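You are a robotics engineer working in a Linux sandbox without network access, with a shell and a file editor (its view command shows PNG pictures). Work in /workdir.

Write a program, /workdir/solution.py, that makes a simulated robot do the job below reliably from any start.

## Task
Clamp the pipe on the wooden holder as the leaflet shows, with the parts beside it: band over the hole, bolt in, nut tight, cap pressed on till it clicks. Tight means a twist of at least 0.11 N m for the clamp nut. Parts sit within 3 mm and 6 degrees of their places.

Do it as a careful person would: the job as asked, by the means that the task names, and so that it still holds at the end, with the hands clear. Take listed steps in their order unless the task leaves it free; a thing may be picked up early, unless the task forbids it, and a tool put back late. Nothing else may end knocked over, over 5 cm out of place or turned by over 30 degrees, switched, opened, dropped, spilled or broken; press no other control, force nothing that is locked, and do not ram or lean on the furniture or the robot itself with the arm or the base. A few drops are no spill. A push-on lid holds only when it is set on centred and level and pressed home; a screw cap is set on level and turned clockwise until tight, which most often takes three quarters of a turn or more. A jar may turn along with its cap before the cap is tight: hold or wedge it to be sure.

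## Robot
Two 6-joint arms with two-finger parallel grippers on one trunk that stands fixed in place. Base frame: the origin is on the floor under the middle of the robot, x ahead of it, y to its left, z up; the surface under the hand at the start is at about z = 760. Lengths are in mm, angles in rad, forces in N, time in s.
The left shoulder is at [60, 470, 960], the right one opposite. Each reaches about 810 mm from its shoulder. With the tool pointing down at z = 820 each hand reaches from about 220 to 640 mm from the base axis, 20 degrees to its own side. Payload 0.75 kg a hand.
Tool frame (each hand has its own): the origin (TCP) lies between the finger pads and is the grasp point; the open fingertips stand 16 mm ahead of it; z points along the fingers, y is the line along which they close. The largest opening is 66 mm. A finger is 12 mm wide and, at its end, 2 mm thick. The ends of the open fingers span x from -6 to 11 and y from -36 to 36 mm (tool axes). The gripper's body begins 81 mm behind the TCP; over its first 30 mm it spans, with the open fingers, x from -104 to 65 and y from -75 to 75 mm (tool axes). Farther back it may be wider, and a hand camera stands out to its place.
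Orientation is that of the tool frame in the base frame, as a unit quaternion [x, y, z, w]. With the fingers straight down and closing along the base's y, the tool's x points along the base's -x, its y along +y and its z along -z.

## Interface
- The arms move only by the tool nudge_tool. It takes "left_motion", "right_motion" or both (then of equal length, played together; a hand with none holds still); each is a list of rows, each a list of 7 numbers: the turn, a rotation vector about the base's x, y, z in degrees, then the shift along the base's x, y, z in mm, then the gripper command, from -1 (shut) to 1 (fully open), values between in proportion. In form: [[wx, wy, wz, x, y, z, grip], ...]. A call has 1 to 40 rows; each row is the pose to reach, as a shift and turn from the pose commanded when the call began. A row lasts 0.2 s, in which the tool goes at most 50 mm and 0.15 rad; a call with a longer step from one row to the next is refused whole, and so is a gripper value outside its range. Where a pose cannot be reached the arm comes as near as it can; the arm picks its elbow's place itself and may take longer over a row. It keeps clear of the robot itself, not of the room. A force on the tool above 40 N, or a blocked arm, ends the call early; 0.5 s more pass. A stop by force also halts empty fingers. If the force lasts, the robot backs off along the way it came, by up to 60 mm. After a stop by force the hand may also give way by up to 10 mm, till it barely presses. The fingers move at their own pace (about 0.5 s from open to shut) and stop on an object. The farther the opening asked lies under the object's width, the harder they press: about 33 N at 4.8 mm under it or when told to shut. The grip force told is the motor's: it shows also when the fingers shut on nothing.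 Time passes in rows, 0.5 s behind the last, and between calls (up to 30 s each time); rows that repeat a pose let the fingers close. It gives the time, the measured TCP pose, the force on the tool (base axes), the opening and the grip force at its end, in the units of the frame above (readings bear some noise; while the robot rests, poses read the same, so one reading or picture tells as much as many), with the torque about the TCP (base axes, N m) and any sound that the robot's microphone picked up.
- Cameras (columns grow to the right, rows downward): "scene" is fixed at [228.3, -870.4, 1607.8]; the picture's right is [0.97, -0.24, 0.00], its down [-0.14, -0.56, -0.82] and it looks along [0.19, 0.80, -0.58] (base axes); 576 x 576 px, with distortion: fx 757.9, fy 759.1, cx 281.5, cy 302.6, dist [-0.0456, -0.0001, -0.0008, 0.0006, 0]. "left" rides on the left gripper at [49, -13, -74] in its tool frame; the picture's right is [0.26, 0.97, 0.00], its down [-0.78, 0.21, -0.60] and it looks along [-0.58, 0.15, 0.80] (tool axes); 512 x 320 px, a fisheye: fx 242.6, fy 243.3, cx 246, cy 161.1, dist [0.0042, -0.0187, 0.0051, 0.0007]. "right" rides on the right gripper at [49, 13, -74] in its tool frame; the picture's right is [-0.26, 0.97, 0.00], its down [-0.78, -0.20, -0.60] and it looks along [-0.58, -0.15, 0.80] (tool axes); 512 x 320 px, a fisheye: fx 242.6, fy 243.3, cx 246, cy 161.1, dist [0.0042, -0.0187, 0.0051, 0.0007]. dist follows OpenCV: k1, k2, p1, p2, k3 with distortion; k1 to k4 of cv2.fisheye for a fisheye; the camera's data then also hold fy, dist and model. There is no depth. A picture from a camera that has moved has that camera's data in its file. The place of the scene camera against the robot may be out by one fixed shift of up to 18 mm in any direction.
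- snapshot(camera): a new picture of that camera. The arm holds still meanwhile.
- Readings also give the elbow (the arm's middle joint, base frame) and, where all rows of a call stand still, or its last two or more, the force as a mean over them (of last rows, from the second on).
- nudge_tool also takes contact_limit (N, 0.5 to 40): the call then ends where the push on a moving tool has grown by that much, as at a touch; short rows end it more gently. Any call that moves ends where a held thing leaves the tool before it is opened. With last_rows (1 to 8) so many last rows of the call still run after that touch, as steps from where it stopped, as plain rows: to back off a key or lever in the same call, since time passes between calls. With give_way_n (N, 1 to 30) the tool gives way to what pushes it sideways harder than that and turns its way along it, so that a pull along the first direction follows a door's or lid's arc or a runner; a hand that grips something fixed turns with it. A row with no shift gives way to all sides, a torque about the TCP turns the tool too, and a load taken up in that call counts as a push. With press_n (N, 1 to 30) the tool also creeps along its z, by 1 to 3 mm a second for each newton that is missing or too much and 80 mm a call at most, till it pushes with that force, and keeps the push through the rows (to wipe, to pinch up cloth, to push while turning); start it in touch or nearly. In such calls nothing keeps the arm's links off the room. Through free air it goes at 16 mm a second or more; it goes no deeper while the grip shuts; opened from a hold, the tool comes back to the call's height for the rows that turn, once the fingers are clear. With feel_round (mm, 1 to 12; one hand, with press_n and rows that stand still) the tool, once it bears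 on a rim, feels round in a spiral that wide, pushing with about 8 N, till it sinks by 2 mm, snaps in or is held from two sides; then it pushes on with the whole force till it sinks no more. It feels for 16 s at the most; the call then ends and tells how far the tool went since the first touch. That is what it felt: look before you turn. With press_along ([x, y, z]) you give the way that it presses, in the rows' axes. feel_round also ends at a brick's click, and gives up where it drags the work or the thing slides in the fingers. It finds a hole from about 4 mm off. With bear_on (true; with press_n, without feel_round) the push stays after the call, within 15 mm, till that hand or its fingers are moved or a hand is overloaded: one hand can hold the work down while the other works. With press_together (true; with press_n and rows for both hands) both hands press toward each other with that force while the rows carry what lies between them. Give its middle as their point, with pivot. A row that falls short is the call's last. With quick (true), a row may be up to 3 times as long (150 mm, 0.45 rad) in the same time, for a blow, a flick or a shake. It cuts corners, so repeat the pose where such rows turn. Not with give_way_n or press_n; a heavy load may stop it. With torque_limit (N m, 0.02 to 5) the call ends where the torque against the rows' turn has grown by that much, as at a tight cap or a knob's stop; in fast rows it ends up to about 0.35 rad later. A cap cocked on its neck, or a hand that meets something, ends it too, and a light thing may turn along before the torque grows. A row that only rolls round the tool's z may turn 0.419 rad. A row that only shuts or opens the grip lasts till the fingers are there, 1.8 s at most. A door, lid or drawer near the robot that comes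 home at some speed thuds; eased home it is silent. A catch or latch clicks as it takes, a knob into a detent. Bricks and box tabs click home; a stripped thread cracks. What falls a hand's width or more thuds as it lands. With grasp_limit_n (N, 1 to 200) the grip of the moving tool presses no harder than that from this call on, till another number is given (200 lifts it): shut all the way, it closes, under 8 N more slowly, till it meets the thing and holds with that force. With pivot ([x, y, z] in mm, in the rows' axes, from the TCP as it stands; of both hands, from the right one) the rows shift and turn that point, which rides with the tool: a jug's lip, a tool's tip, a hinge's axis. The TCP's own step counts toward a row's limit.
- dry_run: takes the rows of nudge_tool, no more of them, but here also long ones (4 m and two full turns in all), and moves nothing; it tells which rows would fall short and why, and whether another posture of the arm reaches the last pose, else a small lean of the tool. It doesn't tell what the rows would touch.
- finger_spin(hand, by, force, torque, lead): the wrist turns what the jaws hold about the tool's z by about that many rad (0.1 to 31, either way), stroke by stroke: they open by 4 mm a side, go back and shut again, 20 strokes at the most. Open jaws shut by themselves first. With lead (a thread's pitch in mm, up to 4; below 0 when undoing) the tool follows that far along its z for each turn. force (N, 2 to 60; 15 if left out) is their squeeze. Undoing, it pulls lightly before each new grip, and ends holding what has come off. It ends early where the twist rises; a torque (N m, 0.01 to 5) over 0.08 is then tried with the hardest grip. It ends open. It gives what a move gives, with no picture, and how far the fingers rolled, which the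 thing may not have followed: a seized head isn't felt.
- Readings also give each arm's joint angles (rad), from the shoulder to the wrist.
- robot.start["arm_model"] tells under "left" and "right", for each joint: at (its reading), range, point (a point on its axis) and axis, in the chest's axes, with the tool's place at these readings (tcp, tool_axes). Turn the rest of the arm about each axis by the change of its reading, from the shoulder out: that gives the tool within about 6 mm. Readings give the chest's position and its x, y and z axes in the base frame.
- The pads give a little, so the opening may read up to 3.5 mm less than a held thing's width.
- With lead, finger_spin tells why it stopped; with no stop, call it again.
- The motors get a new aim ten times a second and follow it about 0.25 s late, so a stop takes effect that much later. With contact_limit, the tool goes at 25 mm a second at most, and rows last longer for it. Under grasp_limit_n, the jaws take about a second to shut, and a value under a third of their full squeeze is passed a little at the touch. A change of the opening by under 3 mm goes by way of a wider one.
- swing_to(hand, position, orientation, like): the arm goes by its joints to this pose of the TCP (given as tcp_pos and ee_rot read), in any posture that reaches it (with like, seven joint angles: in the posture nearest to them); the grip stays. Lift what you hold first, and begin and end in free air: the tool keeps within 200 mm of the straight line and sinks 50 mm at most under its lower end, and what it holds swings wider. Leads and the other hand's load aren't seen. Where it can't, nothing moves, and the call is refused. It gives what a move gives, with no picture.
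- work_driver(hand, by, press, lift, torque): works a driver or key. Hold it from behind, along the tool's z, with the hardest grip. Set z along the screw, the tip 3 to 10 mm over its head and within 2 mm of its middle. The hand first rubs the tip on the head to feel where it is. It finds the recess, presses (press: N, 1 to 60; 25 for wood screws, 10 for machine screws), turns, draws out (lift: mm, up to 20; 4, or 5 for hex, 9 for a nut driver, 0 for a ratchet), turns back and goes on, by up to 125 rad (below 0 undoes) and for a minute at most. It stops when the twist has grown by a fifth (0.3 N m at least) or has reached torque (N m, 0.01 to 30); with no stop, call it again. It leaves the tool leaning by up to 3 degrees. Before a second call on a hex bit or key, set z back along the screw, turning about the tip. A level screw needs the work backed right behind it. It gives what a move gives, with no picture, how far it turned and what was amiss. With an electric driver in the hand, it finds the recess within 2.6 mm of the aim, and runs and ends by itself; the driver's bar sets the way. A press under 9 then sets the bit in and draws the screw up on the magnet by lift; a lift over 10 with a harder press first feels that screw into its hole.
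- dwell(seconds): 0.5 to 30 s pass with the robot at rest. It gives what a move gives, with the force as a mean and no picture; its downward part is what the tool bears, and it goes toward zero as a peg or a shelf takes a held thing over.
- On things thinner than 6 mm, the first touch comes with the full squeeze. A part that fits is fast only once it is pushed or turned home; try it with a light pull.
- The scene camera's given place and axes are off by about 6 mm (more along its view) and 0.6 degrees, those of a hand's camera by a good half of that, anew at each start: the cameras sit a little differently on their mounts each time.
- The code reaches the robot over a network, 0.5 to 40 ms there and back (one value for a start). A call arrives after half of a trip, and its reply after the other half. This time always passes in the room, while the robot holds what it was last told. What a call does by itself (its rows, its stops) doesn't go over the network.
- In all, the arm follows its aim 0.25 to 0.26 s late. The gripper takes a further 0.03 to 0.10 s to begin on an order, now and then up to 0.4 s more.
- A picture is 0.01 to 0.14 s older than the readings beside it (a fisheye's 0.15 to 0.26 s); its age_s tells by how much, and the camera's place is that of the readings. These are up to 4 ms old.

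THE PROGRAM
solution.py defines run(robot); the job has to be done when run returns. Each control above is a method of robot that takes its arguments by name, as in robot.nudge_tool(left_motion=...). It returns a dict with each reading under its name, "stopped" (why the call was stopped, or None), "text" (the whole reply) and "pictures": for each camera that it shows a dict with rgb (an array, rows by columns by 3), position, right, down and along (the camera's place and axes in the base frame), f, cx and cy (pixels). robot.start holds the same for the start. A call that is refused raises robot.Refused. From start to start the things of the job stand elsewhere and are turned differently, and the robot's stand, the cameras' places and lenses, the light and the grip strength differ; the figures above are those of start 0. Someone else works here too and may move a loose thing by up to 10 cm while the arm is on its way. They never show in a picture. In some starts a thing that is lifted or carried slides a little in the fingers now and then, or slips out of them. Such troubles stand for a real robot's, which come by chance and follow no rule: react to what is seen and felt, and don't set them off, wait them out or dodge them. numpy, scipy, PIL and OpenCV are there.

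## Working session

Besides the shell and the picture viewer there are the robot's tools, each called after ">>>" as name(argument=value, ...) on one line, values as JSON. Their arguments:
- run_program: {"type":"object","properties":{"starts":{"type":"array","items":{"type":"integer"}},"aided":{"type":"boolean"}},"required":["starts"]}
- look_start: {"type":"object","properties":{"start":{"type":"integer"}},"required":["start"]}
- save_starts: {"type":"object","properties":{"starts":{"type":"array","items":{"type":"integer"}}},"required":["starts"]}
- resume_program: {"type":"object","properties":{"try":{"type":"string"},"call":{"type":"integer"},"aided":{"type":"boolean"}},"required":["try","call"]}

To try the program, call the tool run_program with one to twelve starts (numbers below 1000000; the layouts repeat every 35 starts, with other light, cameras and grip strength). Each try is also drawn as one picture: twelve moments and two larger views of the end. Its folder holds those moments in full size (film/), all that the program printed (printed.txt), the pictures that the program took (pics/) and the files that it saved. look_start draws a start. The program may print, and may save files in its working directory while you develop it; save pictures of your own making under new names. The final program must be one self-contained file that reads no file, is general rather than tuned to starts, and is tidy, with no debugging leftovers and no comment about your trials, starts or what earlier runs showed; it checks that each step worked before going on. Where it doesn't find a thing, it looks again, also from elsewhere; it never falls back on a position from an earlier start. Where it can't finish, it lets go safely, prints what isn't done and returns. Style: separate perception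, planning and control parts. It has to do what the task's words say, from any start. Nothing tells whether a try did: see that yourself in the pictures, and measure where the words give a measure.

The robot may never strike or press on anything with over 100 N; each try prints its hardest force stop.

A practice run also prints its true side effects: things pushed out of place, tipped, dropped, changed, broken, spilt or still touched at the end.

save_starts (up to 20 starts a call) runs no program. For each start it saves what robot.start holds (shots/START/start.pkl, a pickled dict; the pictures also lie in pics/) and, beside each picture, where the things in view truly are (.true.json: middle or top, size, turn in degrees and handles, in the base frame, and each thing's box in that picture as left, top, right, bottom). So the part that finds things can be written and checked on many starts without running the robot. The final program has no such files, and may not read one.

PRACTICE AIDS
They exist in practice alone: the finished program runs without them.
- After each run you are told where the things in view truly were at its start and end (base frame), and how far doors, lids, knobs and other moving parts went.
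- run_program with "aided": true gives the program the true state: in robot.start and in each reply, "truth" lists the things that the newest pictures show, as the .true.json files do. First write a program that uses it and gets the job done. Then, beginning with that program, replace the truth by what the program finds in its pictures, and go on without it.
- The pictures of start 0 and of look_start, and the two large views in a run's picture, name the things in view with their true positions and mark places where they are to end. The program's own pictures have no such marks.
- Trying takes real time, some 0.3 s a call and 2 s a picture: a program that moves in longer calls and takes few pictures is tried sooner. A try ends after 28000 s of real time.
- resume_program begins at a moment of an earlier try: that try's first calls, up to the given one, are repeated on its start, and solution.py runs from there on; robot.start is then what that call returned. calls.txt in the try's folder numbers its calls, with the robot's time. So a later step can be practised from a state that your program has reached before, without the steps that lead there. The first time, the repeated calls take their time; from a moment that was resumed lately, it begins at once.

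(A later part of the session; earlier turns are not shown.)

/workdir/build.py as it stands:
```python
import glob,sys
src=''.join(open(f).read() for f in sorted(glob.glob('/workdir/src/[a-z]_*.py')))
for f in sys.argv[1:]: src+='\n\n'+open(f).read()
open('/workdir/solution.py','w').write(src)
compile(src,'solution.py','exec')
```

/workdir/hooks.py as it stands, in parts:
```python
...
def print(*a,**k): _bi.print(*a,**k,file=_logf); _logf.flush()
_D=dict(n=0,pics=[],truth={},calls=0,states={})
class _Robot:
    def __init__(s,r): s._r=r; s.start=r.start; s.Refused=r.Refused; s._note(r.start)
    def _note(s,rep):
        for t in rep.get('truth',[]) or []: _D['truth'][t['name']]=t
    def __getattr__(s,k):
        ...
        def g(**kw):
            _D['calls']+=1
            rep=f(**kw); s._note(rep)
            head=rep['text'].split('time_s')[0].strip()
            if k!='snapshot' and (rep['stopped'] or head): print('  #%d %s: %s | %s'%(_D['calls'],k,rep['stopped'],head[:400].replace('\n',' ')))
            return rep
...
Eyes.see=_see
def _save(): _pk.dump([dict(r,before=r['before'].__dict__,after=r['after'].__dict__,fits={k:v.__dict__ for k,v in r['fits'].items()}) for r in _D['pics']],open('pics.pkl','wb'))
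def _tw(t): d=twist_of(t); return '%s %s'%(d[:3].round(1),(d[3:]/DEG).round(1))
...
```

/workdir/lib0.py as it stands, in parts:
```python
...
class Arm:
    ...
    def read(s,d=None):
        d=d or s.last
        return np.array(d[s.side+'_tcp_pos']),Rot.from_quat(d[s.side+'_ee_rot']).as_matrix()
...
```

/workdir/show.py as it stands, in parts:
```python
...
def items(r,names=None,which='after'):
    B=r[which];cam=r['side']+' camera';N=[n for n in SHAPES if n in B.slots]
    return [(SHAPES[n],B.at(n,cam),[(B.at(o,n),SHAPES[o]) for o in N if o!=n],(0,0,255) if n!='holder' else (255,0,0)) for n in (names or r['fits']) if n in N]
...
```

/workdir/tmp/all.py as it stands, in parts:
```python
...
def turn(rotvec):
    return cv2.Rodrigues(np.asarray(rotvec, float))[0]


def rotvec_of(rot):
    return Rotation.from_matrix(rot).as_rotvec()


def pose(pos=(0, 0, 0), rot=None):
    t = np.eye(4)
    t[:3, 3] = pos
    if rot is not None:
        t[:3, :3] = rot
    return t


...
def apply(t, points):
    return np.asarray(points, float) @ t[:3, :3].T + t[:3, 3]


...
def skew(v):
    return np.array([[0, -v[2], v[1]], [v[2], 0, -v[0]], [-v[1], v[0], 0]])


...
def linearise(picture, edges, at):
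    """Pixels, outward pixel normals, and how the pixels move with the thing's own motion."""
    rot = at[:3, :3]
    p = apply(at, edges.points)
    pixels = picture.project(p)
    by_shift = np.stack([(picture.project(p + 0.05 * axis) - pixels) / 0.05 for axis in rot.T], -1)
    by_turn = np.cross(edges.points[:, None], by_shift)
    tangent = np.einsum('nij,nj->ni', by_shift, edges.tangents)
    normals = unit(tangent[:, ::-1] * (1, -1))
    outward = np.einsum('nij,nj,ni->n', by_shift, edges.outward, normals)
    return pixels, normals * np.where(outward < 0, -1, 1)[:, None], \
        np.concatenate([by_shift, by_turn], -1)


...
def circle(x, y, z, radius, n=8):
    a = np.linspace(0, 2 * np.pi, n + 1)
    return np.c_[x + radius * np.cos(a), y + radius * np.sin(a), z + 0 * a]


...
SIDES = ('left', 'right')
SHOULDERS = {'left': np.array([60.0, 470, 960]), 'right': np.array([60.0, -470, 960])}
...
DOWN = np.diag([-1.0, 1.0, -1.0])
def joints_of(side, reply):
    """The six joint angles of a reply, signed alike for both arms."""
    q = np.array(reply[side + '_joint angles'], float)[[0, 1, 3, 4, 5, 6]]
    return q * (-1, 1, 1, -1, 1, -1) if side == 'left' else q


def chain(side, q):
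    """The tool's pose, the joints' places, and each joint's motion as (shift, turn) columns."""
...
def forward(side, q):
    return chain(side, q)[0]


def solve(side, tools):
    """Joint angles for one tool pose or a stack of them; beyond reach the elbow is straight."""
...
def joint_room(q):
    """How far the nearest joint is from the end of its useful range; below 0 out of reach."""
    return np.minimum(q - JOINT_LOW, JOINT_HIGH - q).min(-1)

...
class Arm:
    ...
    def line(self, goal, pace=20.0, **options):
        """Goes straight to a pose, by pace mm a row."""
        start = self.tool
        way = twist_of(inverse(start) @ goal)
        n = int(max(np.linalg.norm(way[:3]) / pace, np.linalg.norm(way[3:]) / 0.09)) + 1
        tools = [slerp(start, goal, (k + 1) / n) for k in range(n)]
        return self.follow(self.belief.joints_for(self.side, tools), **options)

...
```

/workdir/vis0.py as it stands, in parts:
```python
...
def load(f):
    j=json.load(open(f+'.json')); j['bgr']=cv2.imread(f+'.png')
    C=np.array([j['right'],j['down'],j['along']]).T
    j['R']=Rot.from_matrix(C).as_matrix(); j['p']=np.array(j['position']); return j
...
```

View /workdir/tmp/a.png

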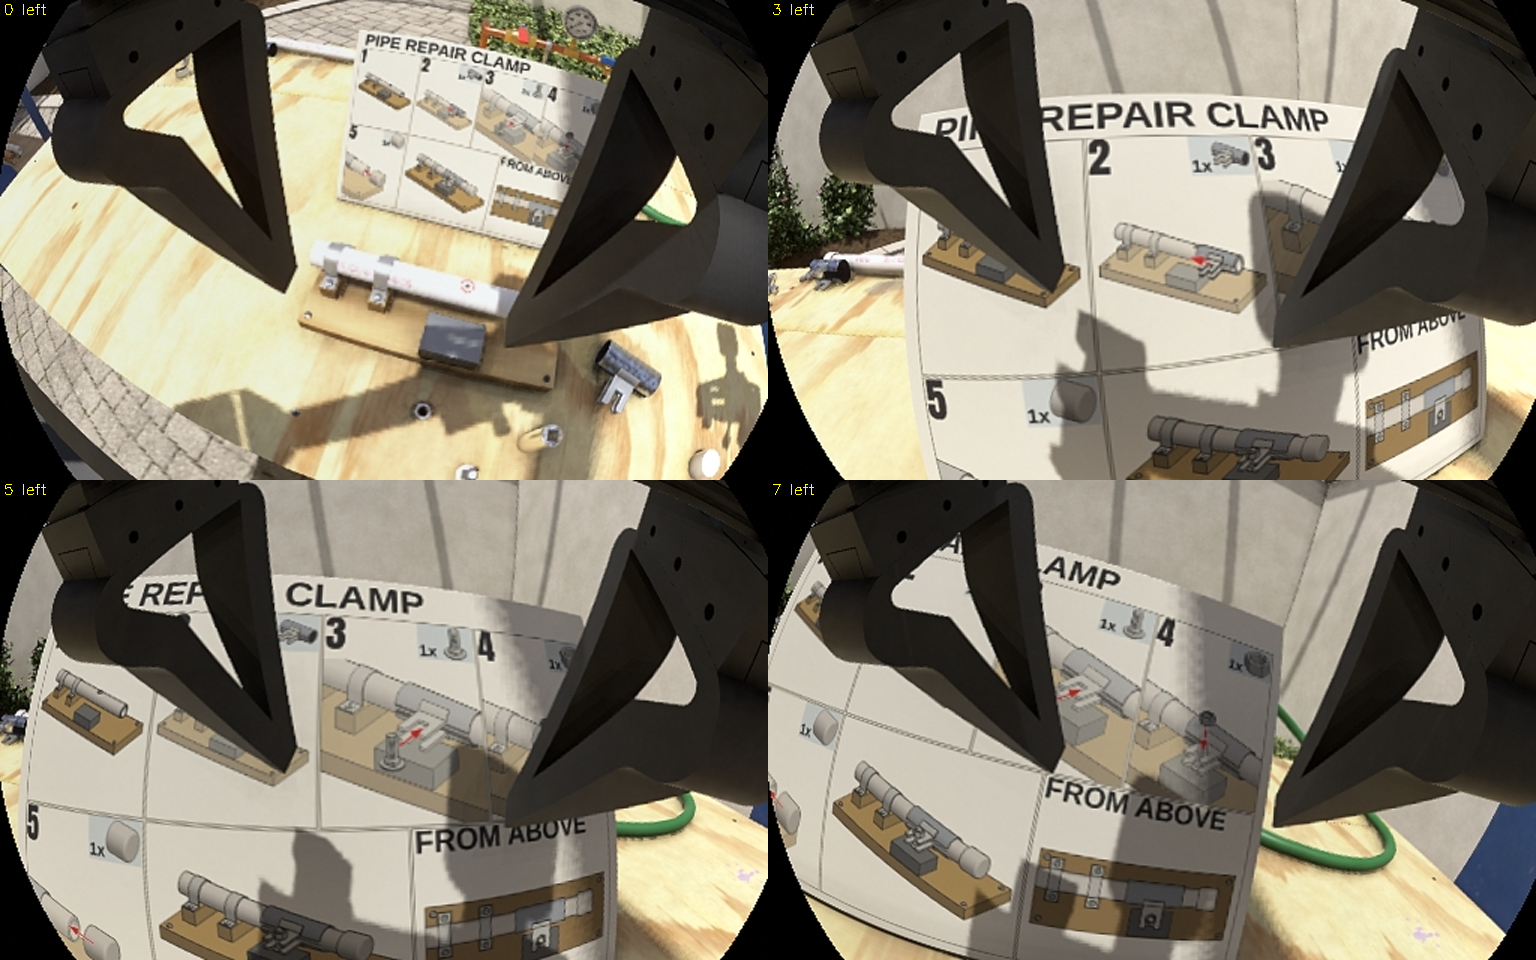

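```bash
cd /workdir && python3 - <<'E'
s=open('hooks.py').read()
s=s.replace("rep=f(**kw); s._note(rep)","rep=f(**kw); s._note(rep); _D['log'].append((k,kw,{a:b for a,b in rep.items() if a not in('pictures','truth')}))")
s=s.replace("_D=dict(n=0,","_D=dict(log=[],n=0,")
s=s.replace("def __init__(s,r): s._r=r;","def __init__(s,r): _D['log'].append(('start',{},{a:b for a,b in r.start.items() if a not in('pictures','truth')})); s._r=r;")
s=s.replace("def _save(): _pk.dump(","def _save(): _pk.dump(_D['log'],open('calls.pkl','wb'));_pk.dump(")
open('hooks.py','w').write(s)
E
cat > x4.py <<'E'
def run(robot):
    try: job(_Robot(robot))
    finally: _save()
def job(robot):
    rng=np.random.default_rng(int(abs(robot.start['left_tcp_pos'][0])*10))
    cmd={s:pose(np.array(robot.start[s+'_tcp_pos'])+(1.7,0,8.5),DOWN) for s in SIDES}
    def go(goal,rest=0):
        q0={s:solve(s,cmd[s]) for s in SIDES}
        n=int(max(np.abs(goal[s]-q0[s]).sum() for s in SIDES)/0.14+max(np.linalg.norm(goal[s][:3]-q0[s][:3]) for s in SIDES)/0.12)+1
        for part in np.array_split(np.arange(1,n+1)/n,n//36+1):
            kw={}
            for s in SIDES:
                T=[forward(s,q0[s]+(goal[s]-q0[s])*f) for f in part]
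                rows=[[*map(float,np.degrees(rotvec_of(t[:3,:3]@cmd[s][:3,:3].T))),*map(float,t[:3,3]-cmd[s][:3,3]),1.0] for t in T]
                kw[s+'_motion']=rows+rows[-1:]*rest;cmd[s]=T[-1]
            robot.nudge_tool(**kw)
    def rand(s,far):
        while True:
            sg=1 if s=='left' else -1
            a=-sg*rng.uniform(0,0.45);r=rng.uniform(*far)
            T=pose(SHOULDERS[s]+(r*np.cos(a),r*np.sin(a),rng.uniform(-30,40)),turn(np.r_[rng.uniform(-.5,.5,2),0])@turn(Z*rng.uniform(-1.5,1.5))@DOWN)
            q=solve(s,T)
            if joint_room(q)>0.15 and T[0,3]<500+0 or (joint_room(q)>0.15 and abs(T[1,3])>420): return q
    for k in range(16): go({s:rand(s,(300,450)) for s in SIDES},rest=3)
    for base in (lambda s,sg:pose((400,sg*250,930),DOWN),lambda s,sg:pose((580,sg*210+ (130 if sg>0 else -40),1010),turn(X*0.1)@DOWN)):
        b={s:solve(s,base(s,sg)) for s,sg in zip(SIDES,(1,-1))};print(b)
        go(b,3)
        for k in range(50):
            go({s:b[s]+rng.uniform(-1,1,6)*np.array([10,20,14,8,7,12])*1e-3 for s in SIDES},rest=(0,0,3)[k%3])
            if k%10==0: robot.dwell(seconds=1.5)
E
python3 build.py hooks.py x4.py
```

```text
(no output)
```

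>>> run_program(starts=[6,33,5], aided=true)

```text
start 6: the program ran to its end; ended at 266 s after 137 calls; force stops 0; side effects: none; picture: runs/013_start6/film.png
truly, at the start (base frame, mm): steel band clamp middle [569.0, -204.0, 773.0], turned -89.0 degrees; short carriage bolt middle [396.0, -206.0, 775.0], turned 85.0 degrees; clamp nut middle [393.0, 32.0, 764.0], turned -132.0 degrees; white end cap middle [474.0, -239.0, 773.0], turned 20.0 degrees; tall socket middle [356.0, -14.0, 792.0], turned -106.0 degrees; clamp leaflet middle [614.0, 88.0, 854.0], turned -81.0 degrees
truly, at the end (base frame, mm): steel band clamp middle [569.0, -204.0, 773.0], turned -89.0 degrees; short carriage bolt middle [396.0, -206.0, 775.0], turned 85.0 degrees; clamp nut middle [393.0, 32.0, 764.0], turned -132.0 degrees; white end cap middle [474.0, -239.0, 773.0], turned 20.0 degrees; clamp leaflet middle [614.0, 88.0, 854.0], turned -81.0 degrees; green water hose middle [834.0, -318.0, 785.0]; tall socket middle [356.0, -14.0, 792.0], turned -106.0 degrees; blue bleed cock middle [949.0, -230.0, 885.0], turned to 0.0 degrees (shut 0.0, open 90.0); red supply valve lever middle [934.0, -60.0, 891.0], turned to 0.0 degrees (shut 0.0, open 90.0); deep 9/16 inch socket middle [851.0, 601.0, 792.0], turned -78.0 degrees; capped plastic pipe middle [953.0, 287.0, 777.0], turned -10.0 degrees
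truly, parts that move: spare repair clamp sprung half turns from 0 (shut) to 60 (open) degrees: 16.4 at the start, 16.4 to 16.4 on the way, 16.4 at the end; blue bleed cock turns from 0 (shut) to 90 (open) degrees: 0 at the start, 0 to 0 on the way, 0 at the end; red supply valve lever turns from 0 (shut) to 90 (open) degrees: 0 at the start, 0 to 0 on the way, 0 at the end

start 33: the program ran to its end; ended at 252 s after 134 calls; force stops 0; side effects: none; picture: runs/013_start33/film.png
truly, at the start (base frame, mm): steel band clamp middle [564.0, -147.0, 773.0], turned -58.0 degrees; short carriage bolt middle [337.0, -142.0, 775.0], turned -116.0 degrees; clamp nut middle [311.0, 28.0, 764.0], turned -8.0 degrees; white end cap middle [400.0, -256.0, 773.0], turned 68.0 degrees; tall socket middle [344.0, -62.0, 792.0], turned -68.0 degrees; clamp leaflet middle [604.0, 87.0, 854.0], turned -83.0 degrees
truly, at the end (base frame, mm): steel band clamp middle [564.0, -147.0, 773.0], turned -58.0 degrees; short carriage bolt middle [337.0, -142.0, 775.0], turned -116.0 degrees; clamp nut middle [311.0, 28.0, 764.0], turned -8.0 degrees; white end cap middle [400.0, -256.0, 773.0], turned 68.0 degrees; clamp leaflet middle [604.0, 87.0, 854.0], turned -83.0 degrees; green water hose middle [834.0, -318.0, 785.0]; tall socket middle [344.0, -62.0, 792.0], turned -68.0 degrees; blue bleed cock middle [949.0, -230.0, 885.0], turned to 0.0 degrees (shut 0.0, open 90.0); red supply valve lever middle [934.0, -60.0, 891.0], turned to 0.0 degrees (shut 0.0, open 90.0); capped plastic pipe middle [953.0, 287.0, 777.0], turned -10.0 degrees
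truly, parts that move: spare repair clamp sprung half turns from 0 (shut) to 60 (open) degrees: 16.4 at the start, 16.4 to 16.4 on the way, 16.4 at the end; blue bleed cock turns from 0 (shut) to 90 (open) degrees: 0 at the start, 0 to 0 on the way, 0 at the end; red supply valve lever turns from 0 (shut) to 90 (open) degrees: 0 at the start, 0 to 0 on the way, 0 at the end; pipe repair clamp sprung half turns from 0 (shut) to 60 (open) degrees: 16.4 at the start, 16.4 to 16.4 on the way, 16.4 at the end

start 5: the program ran to its end; ended at 241 s after 132 calls; force stops 0; side effects: none; picture: runs/013_start5/film.png
truly, at the start (base frame, mm): steel band clamp middle [486.0, -145.0, 773.0], turned -110.0 degrees; short carriage bolt middle [389.0, -84.0, 775.0], turned 154.0 degrees; clamp nut middle [299.0, -135.0, 764.0], turned -53.0 degrees; white end cap middle [417.0, -271.0, 773.0], turned 161.0 degrees; tall socket middle [385.0, -18.0, 792.0], turned -80.0 degrees; clamp leaflet middle [633.0, -19.0, 854.0], turned -91.0 degrees
truly, at the end (base frame, mm): steel band clamp middle [486.0, -145.0, 773.0], turned -110.0 degrees; short carriage bolt middle [389.0, -84.0, 775.0], turned 154.0 degrees; clamp nut middle [299.0, -135.0, 764.0], turned -53.0 degrees; white end cap middle [417.0, -271.0, 773.0], turned 161.0 degrees; clamp leaflet middle [633.0, -19.0, 854.0], turned -91.0 degrees; green water hose middle [834.0, -268.0, 785.0]; tall socket middle [385.0, -18.0, 792.0], turned -80.0 degrees; blue bleed cock middle [949.0, -180.0, 885.0], turned to 0.0 degrees (shut 0.0, open 90.0); capped plastic pipe middle [953.0, 337.0, 777.0], turned -10.0 degrees; steel parts dish middle [570.0, -690.0, 981.0], turned -90.0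 degrees; red supply valve lever middle [934.0, -10.0, 891.0], turned to 0.0 degrees (shut 0.0, open 90.0)
truly, parts that move: spare repair clamp sprung half turns from 0 (shut) to 60 (open) degrees: 16.4 at the start, 16.4 to 16.4 on the way, 16.4 at the end; blue bleed cock turns from 0 (shut) to 90 (open) degrees: 0 at the start, 0 to 0 on the way, 0 at the end; red supply valve lever turns from 0 (shut) to 90 (open) degrees: 0 at the start, 0 to 0 on the way, 0 at the end
```

```bash
cd /workdir && export OMP_NUM_THREADS=1 && cat > tmp/k7.py <<'E'
import sys; sys.path.insert(0,'/workdir')
from dev import *
from scipy.optimize import least_squares
def series(run,side):
    L=pickle.load(open(run+'/calls.pkl','rb'));st=L[0][2]
    cmd=pose(np.array(st[side+'_tcp_pos'])+(1.7,0,8.5),DOWN);out=[]
    for k,kw,rep in L:
        rest=0
        if k=='nudge_tool':
            rows=kw[side+'_motion'];r=rows[-1];cmd=pose(cmd[:3,3]+r[3:6],turn(np.radians(r[:3]))@cmd[:3,:3]);rest=len(rows)>2 and rows[-1]==rows[-2]
        q=joints_of(side,rep);T,_,J=chain(side,q);J[:3]-=skew(T[:3,3])@J[3:]
        w=np.r_[np.array(rep[side+'_contact_force'])/1000,rep[side+'_moment']]
        out.append(dict(k=k,cmd=cmd,q=q,tau=-J.T@w,rest=rest or k=='dwell',t=rep['time_s'],w=w,rep=rep))
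    return out
def feats(side,q):
    T,pl,M=chain(side,q)
    f=lambda p:-(M[2]+np.cross(M[3:].T,p)[:,2])/1000
    a=f(pl[3]);a[3:]=0;b=f(apply(T,[0,0,-110]));c=f(apply(T,[-100,0,-110]))-b;e=f(pl[2]);e[2:]=0
    return np.array([a,b,c,e])
if __name__=='__main__':
  S=[(side,series('runs/013_start%d'%s,side)) for s in(6,33,5) for side in SIDES]
  for side,D in S:
    F=np.array([feats(side,d['q']) for d in D]);Q=np.array([d['q'] for d in D]);TAU=np.array([d['tau'] for d in D]);C=np.array([d['cmd'] for d in D]);rest=np.array([d['rest'] for d in D],bool)
    def res(x):
        c=C.copy();c[:,:3,3]+=x[:3]
        return (solve(side,c)-Q)*1e3+(F*x[3:27].reshape(4,6)).sum(1)-TAU*x[27:33]
    s=least_squares(lambda x:np.r_[res(x)[rest].ravel(),0.01*x[3:27]],np.zeros(33));r=res(s.x)
    print(side,'off',s.x[:3],'1/kp',s.x[27:],'res',r[rest].std(0),r[~rest].std(0));print('   tau range',np.percentile(np.abs(TAU[rest]),90,axis=0),'sag',(F*s.x[3:27].reshape(4,6)).sum(1).mean(0))
E
python3 tmp/k7.py
```

```text
left off [-1.21  0.89  3.94] 1/kp [ 5.35  0.58  2.83  3.37 -0.41 40.91] res [4.33 9.2  5.82 2.97 3.37 3.79] [4.18 9.54 9.58 2.9  5.87 3.67]
   tau range [0.59 1.38 2.42 0.24 1.93 0.13] sag [ 0.   17.41 10.63 -0.72 -3.09  0.05]
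right off [-2.33 -0.97 -2.51] 1/kp [ 7.32  0.09  1.12 -0.63  1.62 54.27] res [ 4.17  9.47 14.1   2.68  7.5   3.65] [ 3.96 11.37 13.78  2.64  7.96  3.57]
   tau range [0.61 1.54 2.65 0.32 2.58 0.12] sag [ 0.   17.75  8.8  -0.47 -3.11  0.07]
left off [-0.51  0.67  1.89] 1/kp [ 5.93 -1.54  1.55  2.54  1.3  42.41] res [4.91 8.65 8.73 2.96 5.31 3.73] [ 3.86 10.8   9.71  2.73  6.19  3.23]
   tau range [0.57 1.34 2.77 0.24 2.54 0.12] sag [ 0.   14.92 10.59 -0.7   0.99  0.48]
right off [-2.51 -0.23  1.75] 1/kp [ 5.29  1.13  1.25  3.27  2.71 52.47] res [ 4.57 10.45 19.3   2.63 10.11  3.91] [ 4.05 13.77 23.4   2.53 12.69  3.83]
   tau range [0.59 1.42 2.59 0.31 1.86 0.1 ] sag [ 0.   25.06 10.7  -0.51 -7.35  0.  ]
left off [-1.86  1.4   2.85] 1/kp [ 4.53  2.33  1.09  3.14  1.29 40.51] res [3.83 7.58 6.6  2.93 4.4  3.09] [3.56 9.64 7.17 2.97 4.41 3.7 ]
   tau range [0.47 1.45 2.63 0.24 2.35 0.11] sag [ 0.   17.24  5.15 -1.16 -2.05  0.41]
right off [-2.07 -1.32  0.58] 1/kp [ 6.39  6.9   0.96  0.72  2.65 43.7 ] res [ 3.39  8.95 12.25  2.94  6.96  3.08] [ 3.58  9.09 17.42  2.67  8.96  3.39]
   tau range [0.57 1.38 2.36 0.26 1.65 0.13] sag [ 0.   22.37  6.74 -0.23 -2.82 -0.01]
```

```bash
cd /workdir && export OMP_NUM_THREADS=1 && cat > tmp/k8.py <<'E'
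from k7 import *
np.set_printoptions(precision=1,suppress=True,linewidth=220)
D=series('runs/013_start6','right')
for i,d in enumerate(D[:50]):
    e=(d['q']-solve('right',d['cmd']))*1e3
    print(i,d['k'][0],int(d['rest']),'%.1f'%d['t'],'q',np.round(d['q'],2).tolist(),'e',e,'F',d['w'][:3]*1e3,'M',np.round(d['w'][3:],2).tolist())
E
cd tmp && sed -i "s#series('runs#series('/workdir/runs#" k7.py k8.py && python3 k8.py
```

```text
0 s 0 0.0 q [0.67, -0.04, 1.46, 0.0, 1.73, 0.66] e [  3.6   2.2  26.9   0.  -11.6   1.6] F [-0.8  0.6  0.6] M [-0.04, 0.07, -0.02]
1 n 1 5.0 q [0.41, 0.13, 1.5, -0.08, 1.76, 0.91] e [  8.7  -0.7  23.   -0.9 -18.9  -0.8] F [0.3 0.5 1.4] M [0.07, 0.05, 0.06]
2 n 1 10.0 q [0.15, 0.3, 1.54, -0.16, 1.8, 1.15] e [  6.8   2.4  18.1   2.2 -15.1  -3.3] F [0.7 0.8 2.5] M [0.07, 0.03, 0.05]
3 n 1 15.0 q [0.09, 0.2, 1.7, 0.09, 1.52, -0.12] e [  6.4  16.6  18.8   0.5 -13.5   0.2] F [ 8.8  0.  -0.6] M [-0.11, 0.06, -0.04]
4 n 1 19.7 q [0.04, 0.1, 1.86, 0.32, 1.25, -1.32] e [ 5.9 21.2 15.3 -4.8 -7.8  5.9] F [ 7.9  0.6 -0.4] M [-0.08, 0.09, -0.01]
5 n 1 26.9 q [0.1, 0.32, 1.56, 0.49, 1.48, 1.12] e [ -2.4  -1.2  34.4  -8.3 -20.  -11.5] F [-8.2 -1.9 -0.1] M [0.0, -0.12, 0.04]
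6 n 1 33.7 q [0.55, 0.03, 2.01, -0.43, 0.97, 1.42] e [ 0.5 18.2 16.5 -1.2 -9.8  3.8] F [ 7.5  2.2 -0.6] M [0.06, 0.02, 0.07]
7 n 1 39.1 q [0.41, -0.04, 1.97, -0.28, 1.21, 0.62] e [ 9.4 14.2 29.3 -3.1 -8.4 11.6] F [-1.   0.4 -4.8] M [0.01, -0.11, -0.07]
8 n 1 44.7 q [0.22, -0.07, 2.02, 0.1, 1.12, -0.26] e [  6.5  13.5  19.7  -0.6 -16.4   3.3] F [6.2 2.8 0.3] M [-0.03, -0.03, -0.06]
9 n 1 50.2 q [0.04, -0.1, 2.08, 0.49, 1.03, -1.14] e [  4.7  17.8  19.2   0.  -12.5  -6. ] F [7.7 1.2 0.5] M [-0.02, 0.12, 0.0]
10 n 1 55.8 q [0.28, -0.02, 1.95, 0.13, 1.23, -0.15] e [ -4.7  -3.7  36.2   5.  -21.7  -7.5] F [-5.1 -1.5 -1.2] M [0.09, -0.08, 0.11]
11 n 1 61.4 q [0.53, 0.09, 1.8, -0.24, 1.45, 0.84] e [  0.   -3.3  34.3   3.  -13.9  -3. ] F [-6.  -4.8 -1.2] M [0.09, -0.05, 0.08]
12 n 1 69.4 q [0.67, 0.19, 1.87, -0.72, 1.14, 0.96] e [ -2.5   1.1  18.8   5.1 -11.7   1.4] F [1.2 0.2 3.4] M [-0.03, 0.12, -0.01]
13 n 1 75.6 q [0.19, -0.2, 2.23, -0.34, 0.98, 0.16] e [ 7.5 12.7 14.1 -0.7 -8.2  8.6] F [ 4.9  2.2 -0.9] M [0.01, -0.07, 0.0]
14 n 1 80.2 q [0.35, 0.05, 1.92, -0.06, 1.24, -0.37] e [ -8.5  -0.   32.    3.5 -15.7  -0.7] F [-6.6 -2.9 -1.5] M [-0.03, -0.12, -0.12]
15 n 1 85.0 q [0.39, -0.09, 2.1, -0.09, 1.05, -0.46] e [-3.9 17.9 11.6  1.7 -6.5  4. ] F [6.8 2.6 0. ] M [0.05, 0.1, -0.05]
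16 n 1 89.8 q [0.42, -0.26, 2.3, -0.12, 0.85, -0.56] e [-5.4 11.9 16.3  6.  -9.3  2.8] F [ 6.7  2.1 -0.6] M [0.01, 0.08, -0.08]
17 n 1 95.0 q [0.24, 0.11, 1.86, 0.13, 1.24, -0.88] e [  5.5  -0.9  32.2   0.4 -13.4   2.3] F [-6.8 -1.  -0.9] M [-0.06, -0.1, -0.06]
18 n 1 100.2 q [0.06, 0.5, 1.4, 0.38, 1.64, -1.19] e [  5.4   4.2  31.1  -4.2 -11.5  -0.1] F [-9.2 -0.6 -1.2] M [-0.11, -0.08, -0.08]
19 n 1 106.2 q [0.22, 0.11, 1.81, 0.19, 1.18, -1.02] e [ -5.5  21.9  17.7   4.5  -9.9 -14.5] F [8.5 1.4 0.3] M [0.04, 0.08, 0.07]
20 n 1 112.2 q [0.4, -0.31, 2.23, -0.02, 0.72, -0.83] e [-0.4 15.5 13.3 -0.8 -6.2 -5.8] F [6.3 0.6 1. ] M [0.0, 0.11, 0.04]
21 n 1 118.5 q [0.46, 0.3, 1.5, -0.25, 1.47, -0.84] e [ -3.5   0.8  33.9   6.7 -13.    3.3] F [-7.5 -3.1 -1.7] M [0.07, -0.02, 0.04]
22 n 1 123.5 q [0.46, 0.22, 1.66, -0.35, 1.47, 0.31] e [  1.2  16.6  23.5   2.2 -17.   -4. ] F [8.1 3.8 0.3] M [-0.1, 0.07, 0.1]
23 n 1 128.3 q [0.46, 0.12, 1.82, -0.43, 1.48, 1.4] e [  3.8  19.2  15.9   5.  -15.5  -9.5] F [6.2 4.  0.1] M [0.02, 0.03, 0.11]
24 n 1 135.1 q [0.33, 0.21, 1.62, -0.18, 1.71, -1.0] e [  2.9  -1.9  33.4   6.3 -15.    4.9] F [-7.5 -2.1 -1.3] M [-0.04, -0.13, -0.07]
25 n 1 141.7 q [0.57, 0.23, 1.74, 0.0, 1.18, 0.57] e [ -3.3   2.   20.7   0.  -13.2  -5.3] F [0.8 0.  2. ] M [-0.07, 0.04, 0.1]
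26 n 0 142.5 q [0.58, 0.23, 1.74, 0.0, 1.18, 0.58] e [  0.1   2.8  27.5  -5.9 -19.2  -1.7] F [-2.1 -2.3  0.8] M [0.0, -0.09, 0.12]
27 d 1 144.5 q [0.58, 0.23, 1.74, 0.0, 1.18, 0.58] e [  0.1   2.8  27.5  -5.9 -19.2  -1.7] F [-2.4 -2.3  0.3] M [0.0, -0.06, 0.1]
28 n 0 145.2 q [0.58, 0.24, 1.74, -0.0, 1.19, 0.57] e [  2.4   1.2  18.1  -2.4 -14.1   7.5] F [-0.7 -0.1  2.5] M [0.04, -0.1, -0.12]
29 n 1 146.6 q [0.58, 0.24, 1.74, -0.0, 1.18, 0.57] e [ -1.   23.6  26.5   0.6 -17.6  -2. ] F [ 4.7  2.9 -2.1] M [0.06, 0.07, 0.09]
30 n 0 147.3 q [0.58, 0.24, 1.74, -0.0, 1.18, 0.57] e [  6.8   5.1  15.6  -0.4 -16.1  -3.8] F [-0.8 -0.5  2. ] M [0.05, -0.05, 0.05]
31 n 0 148.0 q [0.58, 0.24, 1.74, -0.0, 1.19, 0.57] e [  6.1  26.9  25.2   1.5 -13.6   4.5] F [ 2.4  2.7 -3.1] M [0.06, -0.08, -0.02]
32 n 1 149.3 q [0.58, 0.23, 1.74, -0.0, 1.18, 0.58] e [ -2.7   4.1  28.8  -1.4 -20.5  -7.7] F [ 0.4 -0.1  1.6] M [-0.03, 0.09, 0.09]
33 n 0 150.0 q [0.57, 0.25, 1.74, -0.0, 1.18, 0.56] e [  4.4  -0.5  23.1   2.8 -18.5   0.9] F [-0.1  0.4  2. ] M [0.02, -0.12, -0.1]
34 n 0 150.8 q [0.57, 0.25, 1.74, -0.0, 1.18, 0.58] e [ -2.2  13.   20.1  -0.2 -14.9  -9.9] F [4.6 2.5 0.4] M [-0.07, 0.0, 0.12]
35 n 1 152.1 q [0.58, 0.25, 1.74, -0.0, 1.18, 0.58] e [ -2.2  20.7  21.   -3.6 -12.9   2.9] F [ 6.7  2.8 -0.7] M [0.0, -0.01, 0.07]
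36 n 0 152.8 q [0.57, 0.24, 1.74, 0.0, 1.19, 0.56] e [  6.4  22.1  30.7   2.  -17.6  -1.5] F [ 1.1  1.6 -4.1] M [0.01, -0.11, -0.14]
37 n 0 153.5 q [0.58, 0.23, 1.74, 0.0, 1.19, 0.57] e [ -5.5  22.2  20.6   4.6 -16.  -10. ] F [ 6.5  4.9 -1.4] M [-0.06, 0.0, 0.14]
38 d 1 155.5 q [0.58, 0.23, 1.74, 0.0, 1.19, 0.57] e [ -4.5  22.2  22.6   4.6 -16.   -6. ] F [ 6.3  3.  -1.2] M [-0.02, 0.01, 0.06]
39 n 1 156.8 q [0.57, 0.24, 1.75, 0.0, 1.18, 0.57] e [  2.6   0.5  18.6   2.7 -14.8  -9.5] F [0.7 0.6 2.5] M [-0.07, 0.05, 0.11]
40 n 0 157.7 q [0.57, 0.24, 1.74, -0.01, 1.18, 0.57] e [ -3.2  22.7  31.3   0.9 -13.6   4.9] F [ 2.4  1.6 -3.4] M [-0.1, 0.05, -0.1]
41 n 0 158.4 q [0.57, 0.24, 1.74, -0.0, 1.18, 0.57] e [ -5.   22.4  15.9  -0.9 -16.4   2.6] F [ 6.9  3.1 -1.2] M [-0.03, -0.09, 0.01]
42 n 1 159.7 q [0.57, 0.24, 1.75, -0.0, 1.19, 0.57] e [  4.    2.6  21.9   2.  -12.8  -3.5] F [-1.7 -0.5  1.4] M [0.07, 0.0, -0.07]
43 n 0 160.4 q [0.57, 0.24, 1.74, 0.0, 1.18, 0.57] e [  2.5  25.2  33.   -4.6 -11.7   3.2] F [-0.3  0.6 -4.7] M [0.01, -0.1, 0.02]
44 n 0 161.2 q [0.57, 0.24, 1.74, 0.0, 1.19, 0.58] e [  2.4   7.5  33.    2.5 -15.4  -9.3] F [-3.8 -3.5 -1.8] M [0.07, -0.07, 0.07]
45 n 1 162.6 q [0.57, 0.25, 1.74, 0.0, 1.18, 0.57] e [ -5.9  -0.7  18.8   0.3 -11.6  -0.6] F [0.8 0.3 2.8] M [-0.08, 0.04, -0.07]
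46 n 0 163.3 q [0.57, 0.25, 1.74, 0.0, 1.19, 0.57] e [  3.3   6.4  26.8   0.5 -14.3   6. ] F [-1.4 -0.8  0.1] M [0.08, -0.08, -0.05]
47 n 0 164.0 q [0.57, 0.25, 1.74, 0.0, 1.19, 0.57] e [ -4.6   7.3  15.    1.3 -11.3  -9.5] F [3.5 0.3 2.2] M [-0.04, 0.08, 0.09]
48 n 1 165.3 q [0.58, 0.25, 1.74, 0.0, 1.18, 0.58] e [ -2.7  11.   30.4   2.  -11.6  -2. ] F [-3.1 -3.2 -0.9] M [0.01, 0.07, 0.08]
49 d 1 167.3 q [0.58, 0.25, 1.74, 0.0, 1.18, 0.58] e [ -2.7  11.   28.4   2.  -11.6  -2. ] F [-2.7 -2.1 -2. ] M [0.05, 0.07, 0.08]
```

```bash
cd /workdir/tmp && export OMP_NUM_THREADS=1 && cat > k9.py <<'E'
from k7 import *
S=[(side,series('/workdir/runs/013_start%d'%s,side)) for s in(6,33,5) for side in SIDES]
P=[]
for side,D in S:
    F=np.array([feats(side,d['q']) for d in D]);Q=np.array([d['q'] for d in D]);C=np.array([d['cmd'] for d in D]);W=np.array([d['w'] for d in D]);rest=np.array([d['rest'] for d in D],bool)
    J=[]
    for q in Q:
        T,_,M=chain(side,q);M[:3]-=skew(T[:3,3])@M[3:];J.append(M)
    J=np.array(J);Pi=np.linalg.pinv(np.swapaxes(J[:,:3],1,2)/1000)
    ok=np.abs(Q-solve(side,C)).max(1)<0.06
    print(side,(~ok).nonzero()[0])
    def lead(x):
        c=C.copy();c[:,:3,3]+=x[:3]
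        return (solve(side,c)-Q)*1e3+(F*x[3:27].reshape(4,6)).sum(1)
    def res(x): return (-np.einsum('nij,nj->ni',Pi,lead(x)*x[27:33]/1000)-W[:,:3]*1000)[ok]
    x0=np.zeros(33);x0[27:]=(80,200,150,20,30,10)
    s=least_squares(lambda x:np.r_[res(x).ravel(),0.003*x[3:27],0.05*lead(x)[ok].ravel()],x0,loss='soft_l1');r=res(s.x)
    print(' off',s.x[:3],'kp',s.x[27:],'res',r[rest[ok]].std(0),r[~rest[ok]].std(0));print('   lead range',np.percentile(lead(s.x)[ok],[5,95],axis=0).ravel(),'sag',(F*s.x[3:27].reshape(4,6)).sum(1).mean(0))
    print('   ',s.x[3:27])
E
python3 k9.py
```

```text
left []
 off [-0.77 -0.25  1.96] kp [  56.95  102.71  282.4     3.07  325.45 6895.74] res [3.68 1.39 1.98] [4.47 1.66 2.72]
   lead range [ -7.24 -14.35 -14.53  -4.29  -6.36 -15.59   7.61  14.64  11.9    6.33   9.28   1.64] sag [ 0.   14.12  8.52 -1.28  3.7   0.12]
    [   0.   -231.22   35.45    0.      0.     -0.     -0.    210.54   -5.62  204.59  138.07   -0.     -0.    117.77    0.26   27.66   45.84   67.39   -0.     80.96   -0.     -0.      0.     -0.  ]
right [ 82  83  84  85  86  87  88  89  90  91  92  93  94  95  96  97  98  99 100 101 102 103 104 105 106 107 108 109 110 111 112 113 114 115 116 117 118 119 120 121 122 123 124 125 126 127 128 129 130
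 131 132 133 134 135 136 137]
 off [ 2.23  1.48 -1.43] kp [ 37.97 110.22 258.58 -53.2  131.58 -56.99] res [2.2  1.27 1.48] [2.2  1.59 1.15]
   lead range [ -7.48 -15.4  -11.81  -6.28  -5.94  -7.49   5.98  10.31  11.79   3.47   6.31   9.91] sag [  0.     3.33  32.58  -1.34 -12.32   0.07]
    [   0.   -239.95   54.76    0.      0.     -0.     -0.    244.7    46.03   90.49  242.93    0.     -0.   -121.25   49.92  -32.88 -142.82   39.17   -0.     66.52   -0.     -0.      0.     -0.  ]
left []
 off [-0.54 -0.08  2.45] kp [  32.01  109.81  253.99   78.44  299.7  7963.77] res [4.65 1.71 2.91] [4.52 1.63 2.63]
   lead range [ -7.13 -16.52 -16.48  -5.36  -6.61 -12.58   8.44  13.19  12.96   4.76  13.07   4.39] sag [ 0.   11.99 14.06 -1.48 -1.2   0.78]
    [  -0.   -296.13   39.35    0.     -0.      0.     -0.    287.01   -6.53  158.23  193.71   -0.      0.     18.11   54.12   31.81   -4.9   170.69    0.     90.49   -0.     -0.      0.     -0.  ]
right [ 79  80  81  82  83  84  85  86  87  88  89  90  91  92  93  94  96  97  98  99 100 101 102 103 104 105 106 107 108 109 110 111 112 113 114 115 116 117 118 119 120 121 122 123 124 125 126 127 128
 129 130 131 132 133]
 off [ 0.36  2.04 -2.59] kp [ 44.45 102.05 306.81 -35.98 144.29  32.34] res [1.79 1.03 1.22] [2.65 1.65 1.3 ]
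   lead range [ -7.06 -14.04 -13.2   -3.12  -4.6   -5.38   8.19   9.34  10.96   5.28   4.61   9.12] sag [ 0.    7.82 16.37  0.36  0.63  0.1 ]
    [  0.   -44.74  80.4    0.     0.     0.     0.    46.49 -21.84 178.21 160.59   0.     0.    57.88  -2.09  21.19  13.94  58.44  -0.    11.71   0.    -0.     0.    -0.  ]
left []
 off [-1.6   1.73  3.03] kp [   37.47   127.06   271.65    56.24   372.37 33672.49] res [3.88 1.56 2.83] [5.08 1.88 3.2 ]
   lead range [ -2.72 -18.01 -14.76  -4.2   -8.99 -10.52   9.13   9.62  10.85   8.02   6.89   5.01] sag [ 0.   16.24  7.86 -2.32 -4.07  0.36]
    [   0.    169.68 -168.44   -0.      0.     -0.      0.   -137.88  158.25  184.4   -99.25    0.      0.     23.02  132.98   48.31  -52.67   78.75    0.     -6.37   -0.      0.      0.     -0.  ]
right [ 77  78  79  80  81  82  83  84  85  86  87  88  89  90  91  92  93  94  95  96  97  98  99 100 101 102 103 104 105 106 107 108 109 110 111 112 113 114 115 116 117 118 119 120 121 122 123 124 125
 126 127 128 129 130 131 132]
 off [ 0.29 -0.39 -0.1 ] kp [ 49.67  97.8  303.97  66.35 130.15 208.15] res [1.47 1.17 1.43] [2.46 1.59 1.06]
   lead range [ -8.77 -13.45 -10.03  -2.95  -6.3   -7.29   3.28  11.11   9.78   7.59   6.19  10.44] sag [ 0.   14.33 16.05  2.19 -2.84  0.02]
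    [   0.   -160.4    26.55    0.      0.      0.     -0.    188.37   39.13   68.04  332.41   -0.     -0.     20.07  -28.26   55.77  -27.43   11.33   -0.     -0.4     0.     -0.     -0.      0.  ]
```

```bash
cd /workdir/tmp && export OMP_NUM_THREADS=1 && cat > k10.py <<'E'
from k7 import *
np.set_printoptions(precision=3,suppress=True,linewidth=220)
for side in SIDES:
  Es=[];Ws=[];ids=[]
  for n,s in enumerate((6,33,5)):
    D=series('/workdir/runs/013_start%d'%s,side)
    i0=[i for i,d in enumerate(D) if d['k']=='dwell'][0]
    for d in D[i0-1:i0+53]:
        Es.append((d['q']-solve(side,d['cmd']))*1e3);Ws.append(d['w']*[1e3,1e3,1e3,1,1,1]);ids.append(n)
    q=d['q'];print(side,s,D[i0+60]['q'],solve(side,D[i0+60]['cmd']))
  E=np.array(Es);W=np.array(Ws);A=np.c_[E,np.eye(3)[ids]]
  c,*_=np.linalg.lstsq(A,W,rcond=None);print(side,c[:6].T,(A@c-W).std(0))
  T,_,M=chain(side,q);M[:3]-=skew(T[:3,3])@M[3:];M[:3]/=1000
  print('pinv',np.linalg.pinv(M[:3].T));print('inv',np.linalg.inv(M.T))
E
python3 k10.py
```

```text
left 6 [-0.278  0.775  0.567  0.098  1.85  -0.253] [-0.278  0.76   0.555  0.1    1.837 -0.256]
left 33 [-0.281  0.785  0.581  0.093  1.848 -0.255] [-0.275  0.781  0.577  0.092  1.847 -0.259]
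left 5 [-0.281  0.773  0.579  0.096  1.843 -0.257] [-0.286  0.771  0.569  0.097  1.843 -0.266]
left [[ 0.032  0.27  -0.357  0.005 -0.391 -0.015]
 [ 0.068 -0.162  0.219  0.045  0.235  0.021]
 [-0.035 -0.151 -0.186  0.013 -0.105 -0.   ]
 [-0.    -0.     0.001  0.008  0.004  0.001]
 [-0.002 -0.001  0.001 -0.001  0.001  0.   ]
 [ 0.001 -0.001 -0.    -0.01   0.003 -0.014]] [1.58  1.133 0.707 0.058 0.072 0.048]
pinv [[ 1.122  1.154 -1.701  0.522 -1.728 -0.   ]
 [ 1.72  -0.75   1.108  0.797  1.126  0.   ]
 [-0.001 -2.278 -0.308  0.     0.881  0.   ]]
inv [[ 1.353  2.535 -3.687  0.02   1.149  1.348]
 [ 2.075 -1.654  2.405  0.033 -0.755  2.061]
 [-0.    -1.241 -1.797 -0.002  3.039  0.007]
 [-0.414  0.333 -0.477  0.893  0.692 -0.752]
 [ 0.27   0.509 -0.732 -0.584  1.06   0.494]
 [ 0.007  0.001 -0.002 -0.015  0.002 -0.987]]
right 6 [0.37  0.855 0.44  0.093 1.824 0.391] [0.364 0.935 0.203 0.093 1.942 0.401]
right 33 [0.367 0.901 0.382 0.089 1.859 0.398] [0.358 0.952 0.201 0.095 1.95  0.407]
right 5 [0.365 0.908 0.326 0.103 1.897 0.393] [0.358 0.94  0.202 0.107 1.955 0.396]
right [[-0.02   0.279 -0.346 -0.094 -0.45  -0.018]
 [ 0.086  0.181 -0.223 -0.027 -0.261  0.016]
 [ 0.004 -0.174 -0.173 -0.001 -0.137  0.006]
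 [ 0.001 -0.    -0.001  0.008  0.001  0.001]
 [ 0.001  0.    -0.     0.005 -0.    -0.   ]
 [-0.     0.001  0.002 -0.009  0.    -0.011]] [1.517 1.031 0.642 0.057 0.068 0.047]
pinv [[-1.116  1.124 -1.711 -0.524 -1.72   0.   ]
 [ 1.734  0.718 -1.097  0.806 -1.104  0.   ]
 [ 0.001 -2.31  -0.273 -0.001  0.924  0.   ]]
inv [[-1.336  2.523 -3.715 -0.047  1.186 -1.323]
 [ 2.075  1.624 -2.392  0.078  0.777  2.042]
 [-0.    -1.301 -1.717  0.006  3.019 -0.016]
 [-0.414 -0.33   0.47   0.886 -0.684 -0.764]
 [-0.267  0.51  -0.732  0.574  1.06  -0.5  ]
 [ 0.017 -0.003  0.004 -0.036 -0.006 -0.969]]
```

```bash
cd /workdir/tmp && export OMP_NUM_THREADS=1 && cat > k11.py <<'E'
from k7 import *
np.set_printoptions(precision=1,suppress=True,linewidth=220)
S=[(side,series('/workdir/runs/013_start%d'%s,side)) for s in(6,33,5) for side in SIDES]
R=[]
for n,(side,D) in enumerate(S):
    for a,b in zip([D[0]]+D,D):
        qc=solve(side,b['cmd'])
        if qc[2]<0.45: continue
        R.append((n,side,b['cmd'],b['q'],b['q']-a['q'],b['rest'],feats(side,b['q']),qc-solve(side,a['cmd']),b is a))
N=np.array([r[0] for r in R]);C=np.array([r[2] for r in R]);Q=np.array([r[3] for r in R]);dQ=np.array([r[4] for r in R]);F=np.array([r[6] for r in R]);left=np.array([r[1]=='left' for r in R]);first=np.array([r[8] for r in R]);dC=np.array([r[7] for r in R])
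moved=(np.abs(dQ)>0.0025)
def lead(x):
    c=C.copy();c[:,:3,3]+=x[:18].reshape(6,3)[N]
    qc=np.where(left[:,None],solve('left',c),solve('right',c))
    return (qc-Q)*1e3+sag(x)
def sag(x):
    G=np.einsum('nfj,f->nj',F,np.r_[x[18],1,x[19],x[20]])
    return G*x[21:27]
def res(x):
    l=lead(x);return np.r_[((l-np.sign(dQ)*x[27:33])*moved).ravel(),(l*first[:,None]).ravel(),0.01*x[18:27]]
x0=np.zeros(33);x0[18:21]=(.5,.1,.5);x0[21:27]=30
s=least_squares(res,x0,loss='soft_l1',f_scale=2);x=s.x;l=lead(x)
np.set_printoptions(precision=2)
print(x[:18].reshape(6,3)+(1.7,0,8.5),x[18:21],x[21:27],x[27:]);print('sag',sag(x).mean(0),sag(x).std(0));print(l[first])
for j in range(6):
    big=np.abs(dQ[:,j])>0.04;m=moved[:,j]&~big
    print(j,'big',np.percentile((l[:,j]*np.sign(dQ[:,j]))[big],[5,25,50,75,95]),'small',np.percentile((l[:,j]*np.sign(dQ[:,j]))[m],[5,25,50,75,95]),'stuck',np.percentile(np.abs(l[np.abs(dQ[:,j])<0.001,j]),[50,90,98]),[round(np.median((l[:,j]*np.sign(dQ[:,j]))[moved[:,j]&(N==n)]),1) for n in range(6)])
pickle.dump((l,dQ,dC,Q,N,x),open('k11.pkl','wb'))
im=np.full((640,1500,3),255,np.uint8)
for j in range(6):
    ox,oy=250+500*(j%3),160+320*(j//3);cv2.line(im,(ox-240,oy),(ox+240,oy),(200,200,200));cv2.line(im,(ox,oy-150),(ox,oy+150),(200,200,200))
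    for k in range(-3,4): cv2.line(im,(ox+70*k,oy-3),(ox+70*k,oy+3),(0,0,0))
    for i in range(len(l)):
        if np.abs(dC[i]).max()<0.05: cv2.circle(im,(int(ox+7*(l[i,j]+dQ[i,j]*1e3)),int(oy-6*dQ[i,j]*1e3)),2,(0,0,255) if Q[i,2]<0.8 else (255,0,0),-1)
cv2.imwrite('a.png',im)
E
python3 k11.py
```

```text
[[ 0.89  0.76 11.52]
 [-0.3  -0.77  5.33]
 [ 0.84  0.64 11.33]
 [ 0.68  0.47  6.52]
 [ 0.46  0.9  10.23]
 [ 0.97 -0.56  7.24]] [3.61 0.07 6.34] [ -0.     5.62   7.15 145.42  96.24 834.98] [ 4.53  9.85  5.15  1.17 -0.13  4.34]
sag [ 0.   16.74  9.31 -0.25  0.17  0.06] [0.   4.38 0.27 1.56 1.   0.72]
[[ 1.93  1.13  4.91 -0.8   1.02 -4.96]
 [-1.78 -0.18  3.8   0.6  -0.13  0.16]
 [ 2.01  2.72  1.75 -0.79  1.78 -4.87]
 [ 0.58  0.1  -0.03  0.61  0.14  1.51]
 [ 1.23 -0.63  8.29  1.24 -3.09 -3.66]
 [-1.99  0.84  0.79  0.62  0.37  1.93]]
0 big [-0.16  2.88  5.09  7.21  9.51] small [-0.61  2.27  4.11  6.17  8.76] stuck [3.57 7.54 9.66] [np.float64(5.6), np.float64(4.4), np.float64(5.6), np.float64(4.7), np.float64(3.8), np.float64(3.9)]
1 big [ 4.42  7.53  9.73 12.09 14.77] small [-3.12  7.7   9.9  11.87 15.77] stuck [ 6.37 12.45 18.61] [np.float64(8.9), np.float64(10.7), np.float64(9.6), np.float64(9.9), np.float64(9.6), np.float64(9.9)]
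2 big [ 0.74  4.98  6.81  9.18 13.9 ] small [-15.49  -2.04   3.67   7.48  12.7 ] stuck [ 4.23  9.82 16.93] [np.float64(5.0), np.float64(6.5), np.float64(4.0), np.float64(8.3), np.float64(2.7), np.float64(6.4)]
3 big [-4.93 -1.54  1.52  3.62  6.23] small [-3.95 -0.51  0.99  3.16  5.41] stuck [2.19 4.87 6.82] [np.float64(1.5), np.float64(0.6), np.float64(0.9), np.float64(1.9), np.float64(0.6), np.float64(2.0)]
4 big [-4.49 -0.67  1.04  3.51  7.55] small [-9.96 -3.35 -0.75  1.73  5.62] stuck [2.27 7.09 8.86] [np.float64(-0.3), np.float64(0.3), np.float64(-0.3), np.float64(-0.5), np.float64(-0.8), np.float64(0.9)]
5 big [-3.1   0.89  4.4   7.63 13.  ] small [-3.44  1.55  4.17  7.75 11.54] stuck [ 4.15  9.33 12.7 ] [np.float64(3.9), np.float64(5.2), np.float64(3.4), np.float64(3.4), np.float64(4.2), np.float64(6.2)]
```

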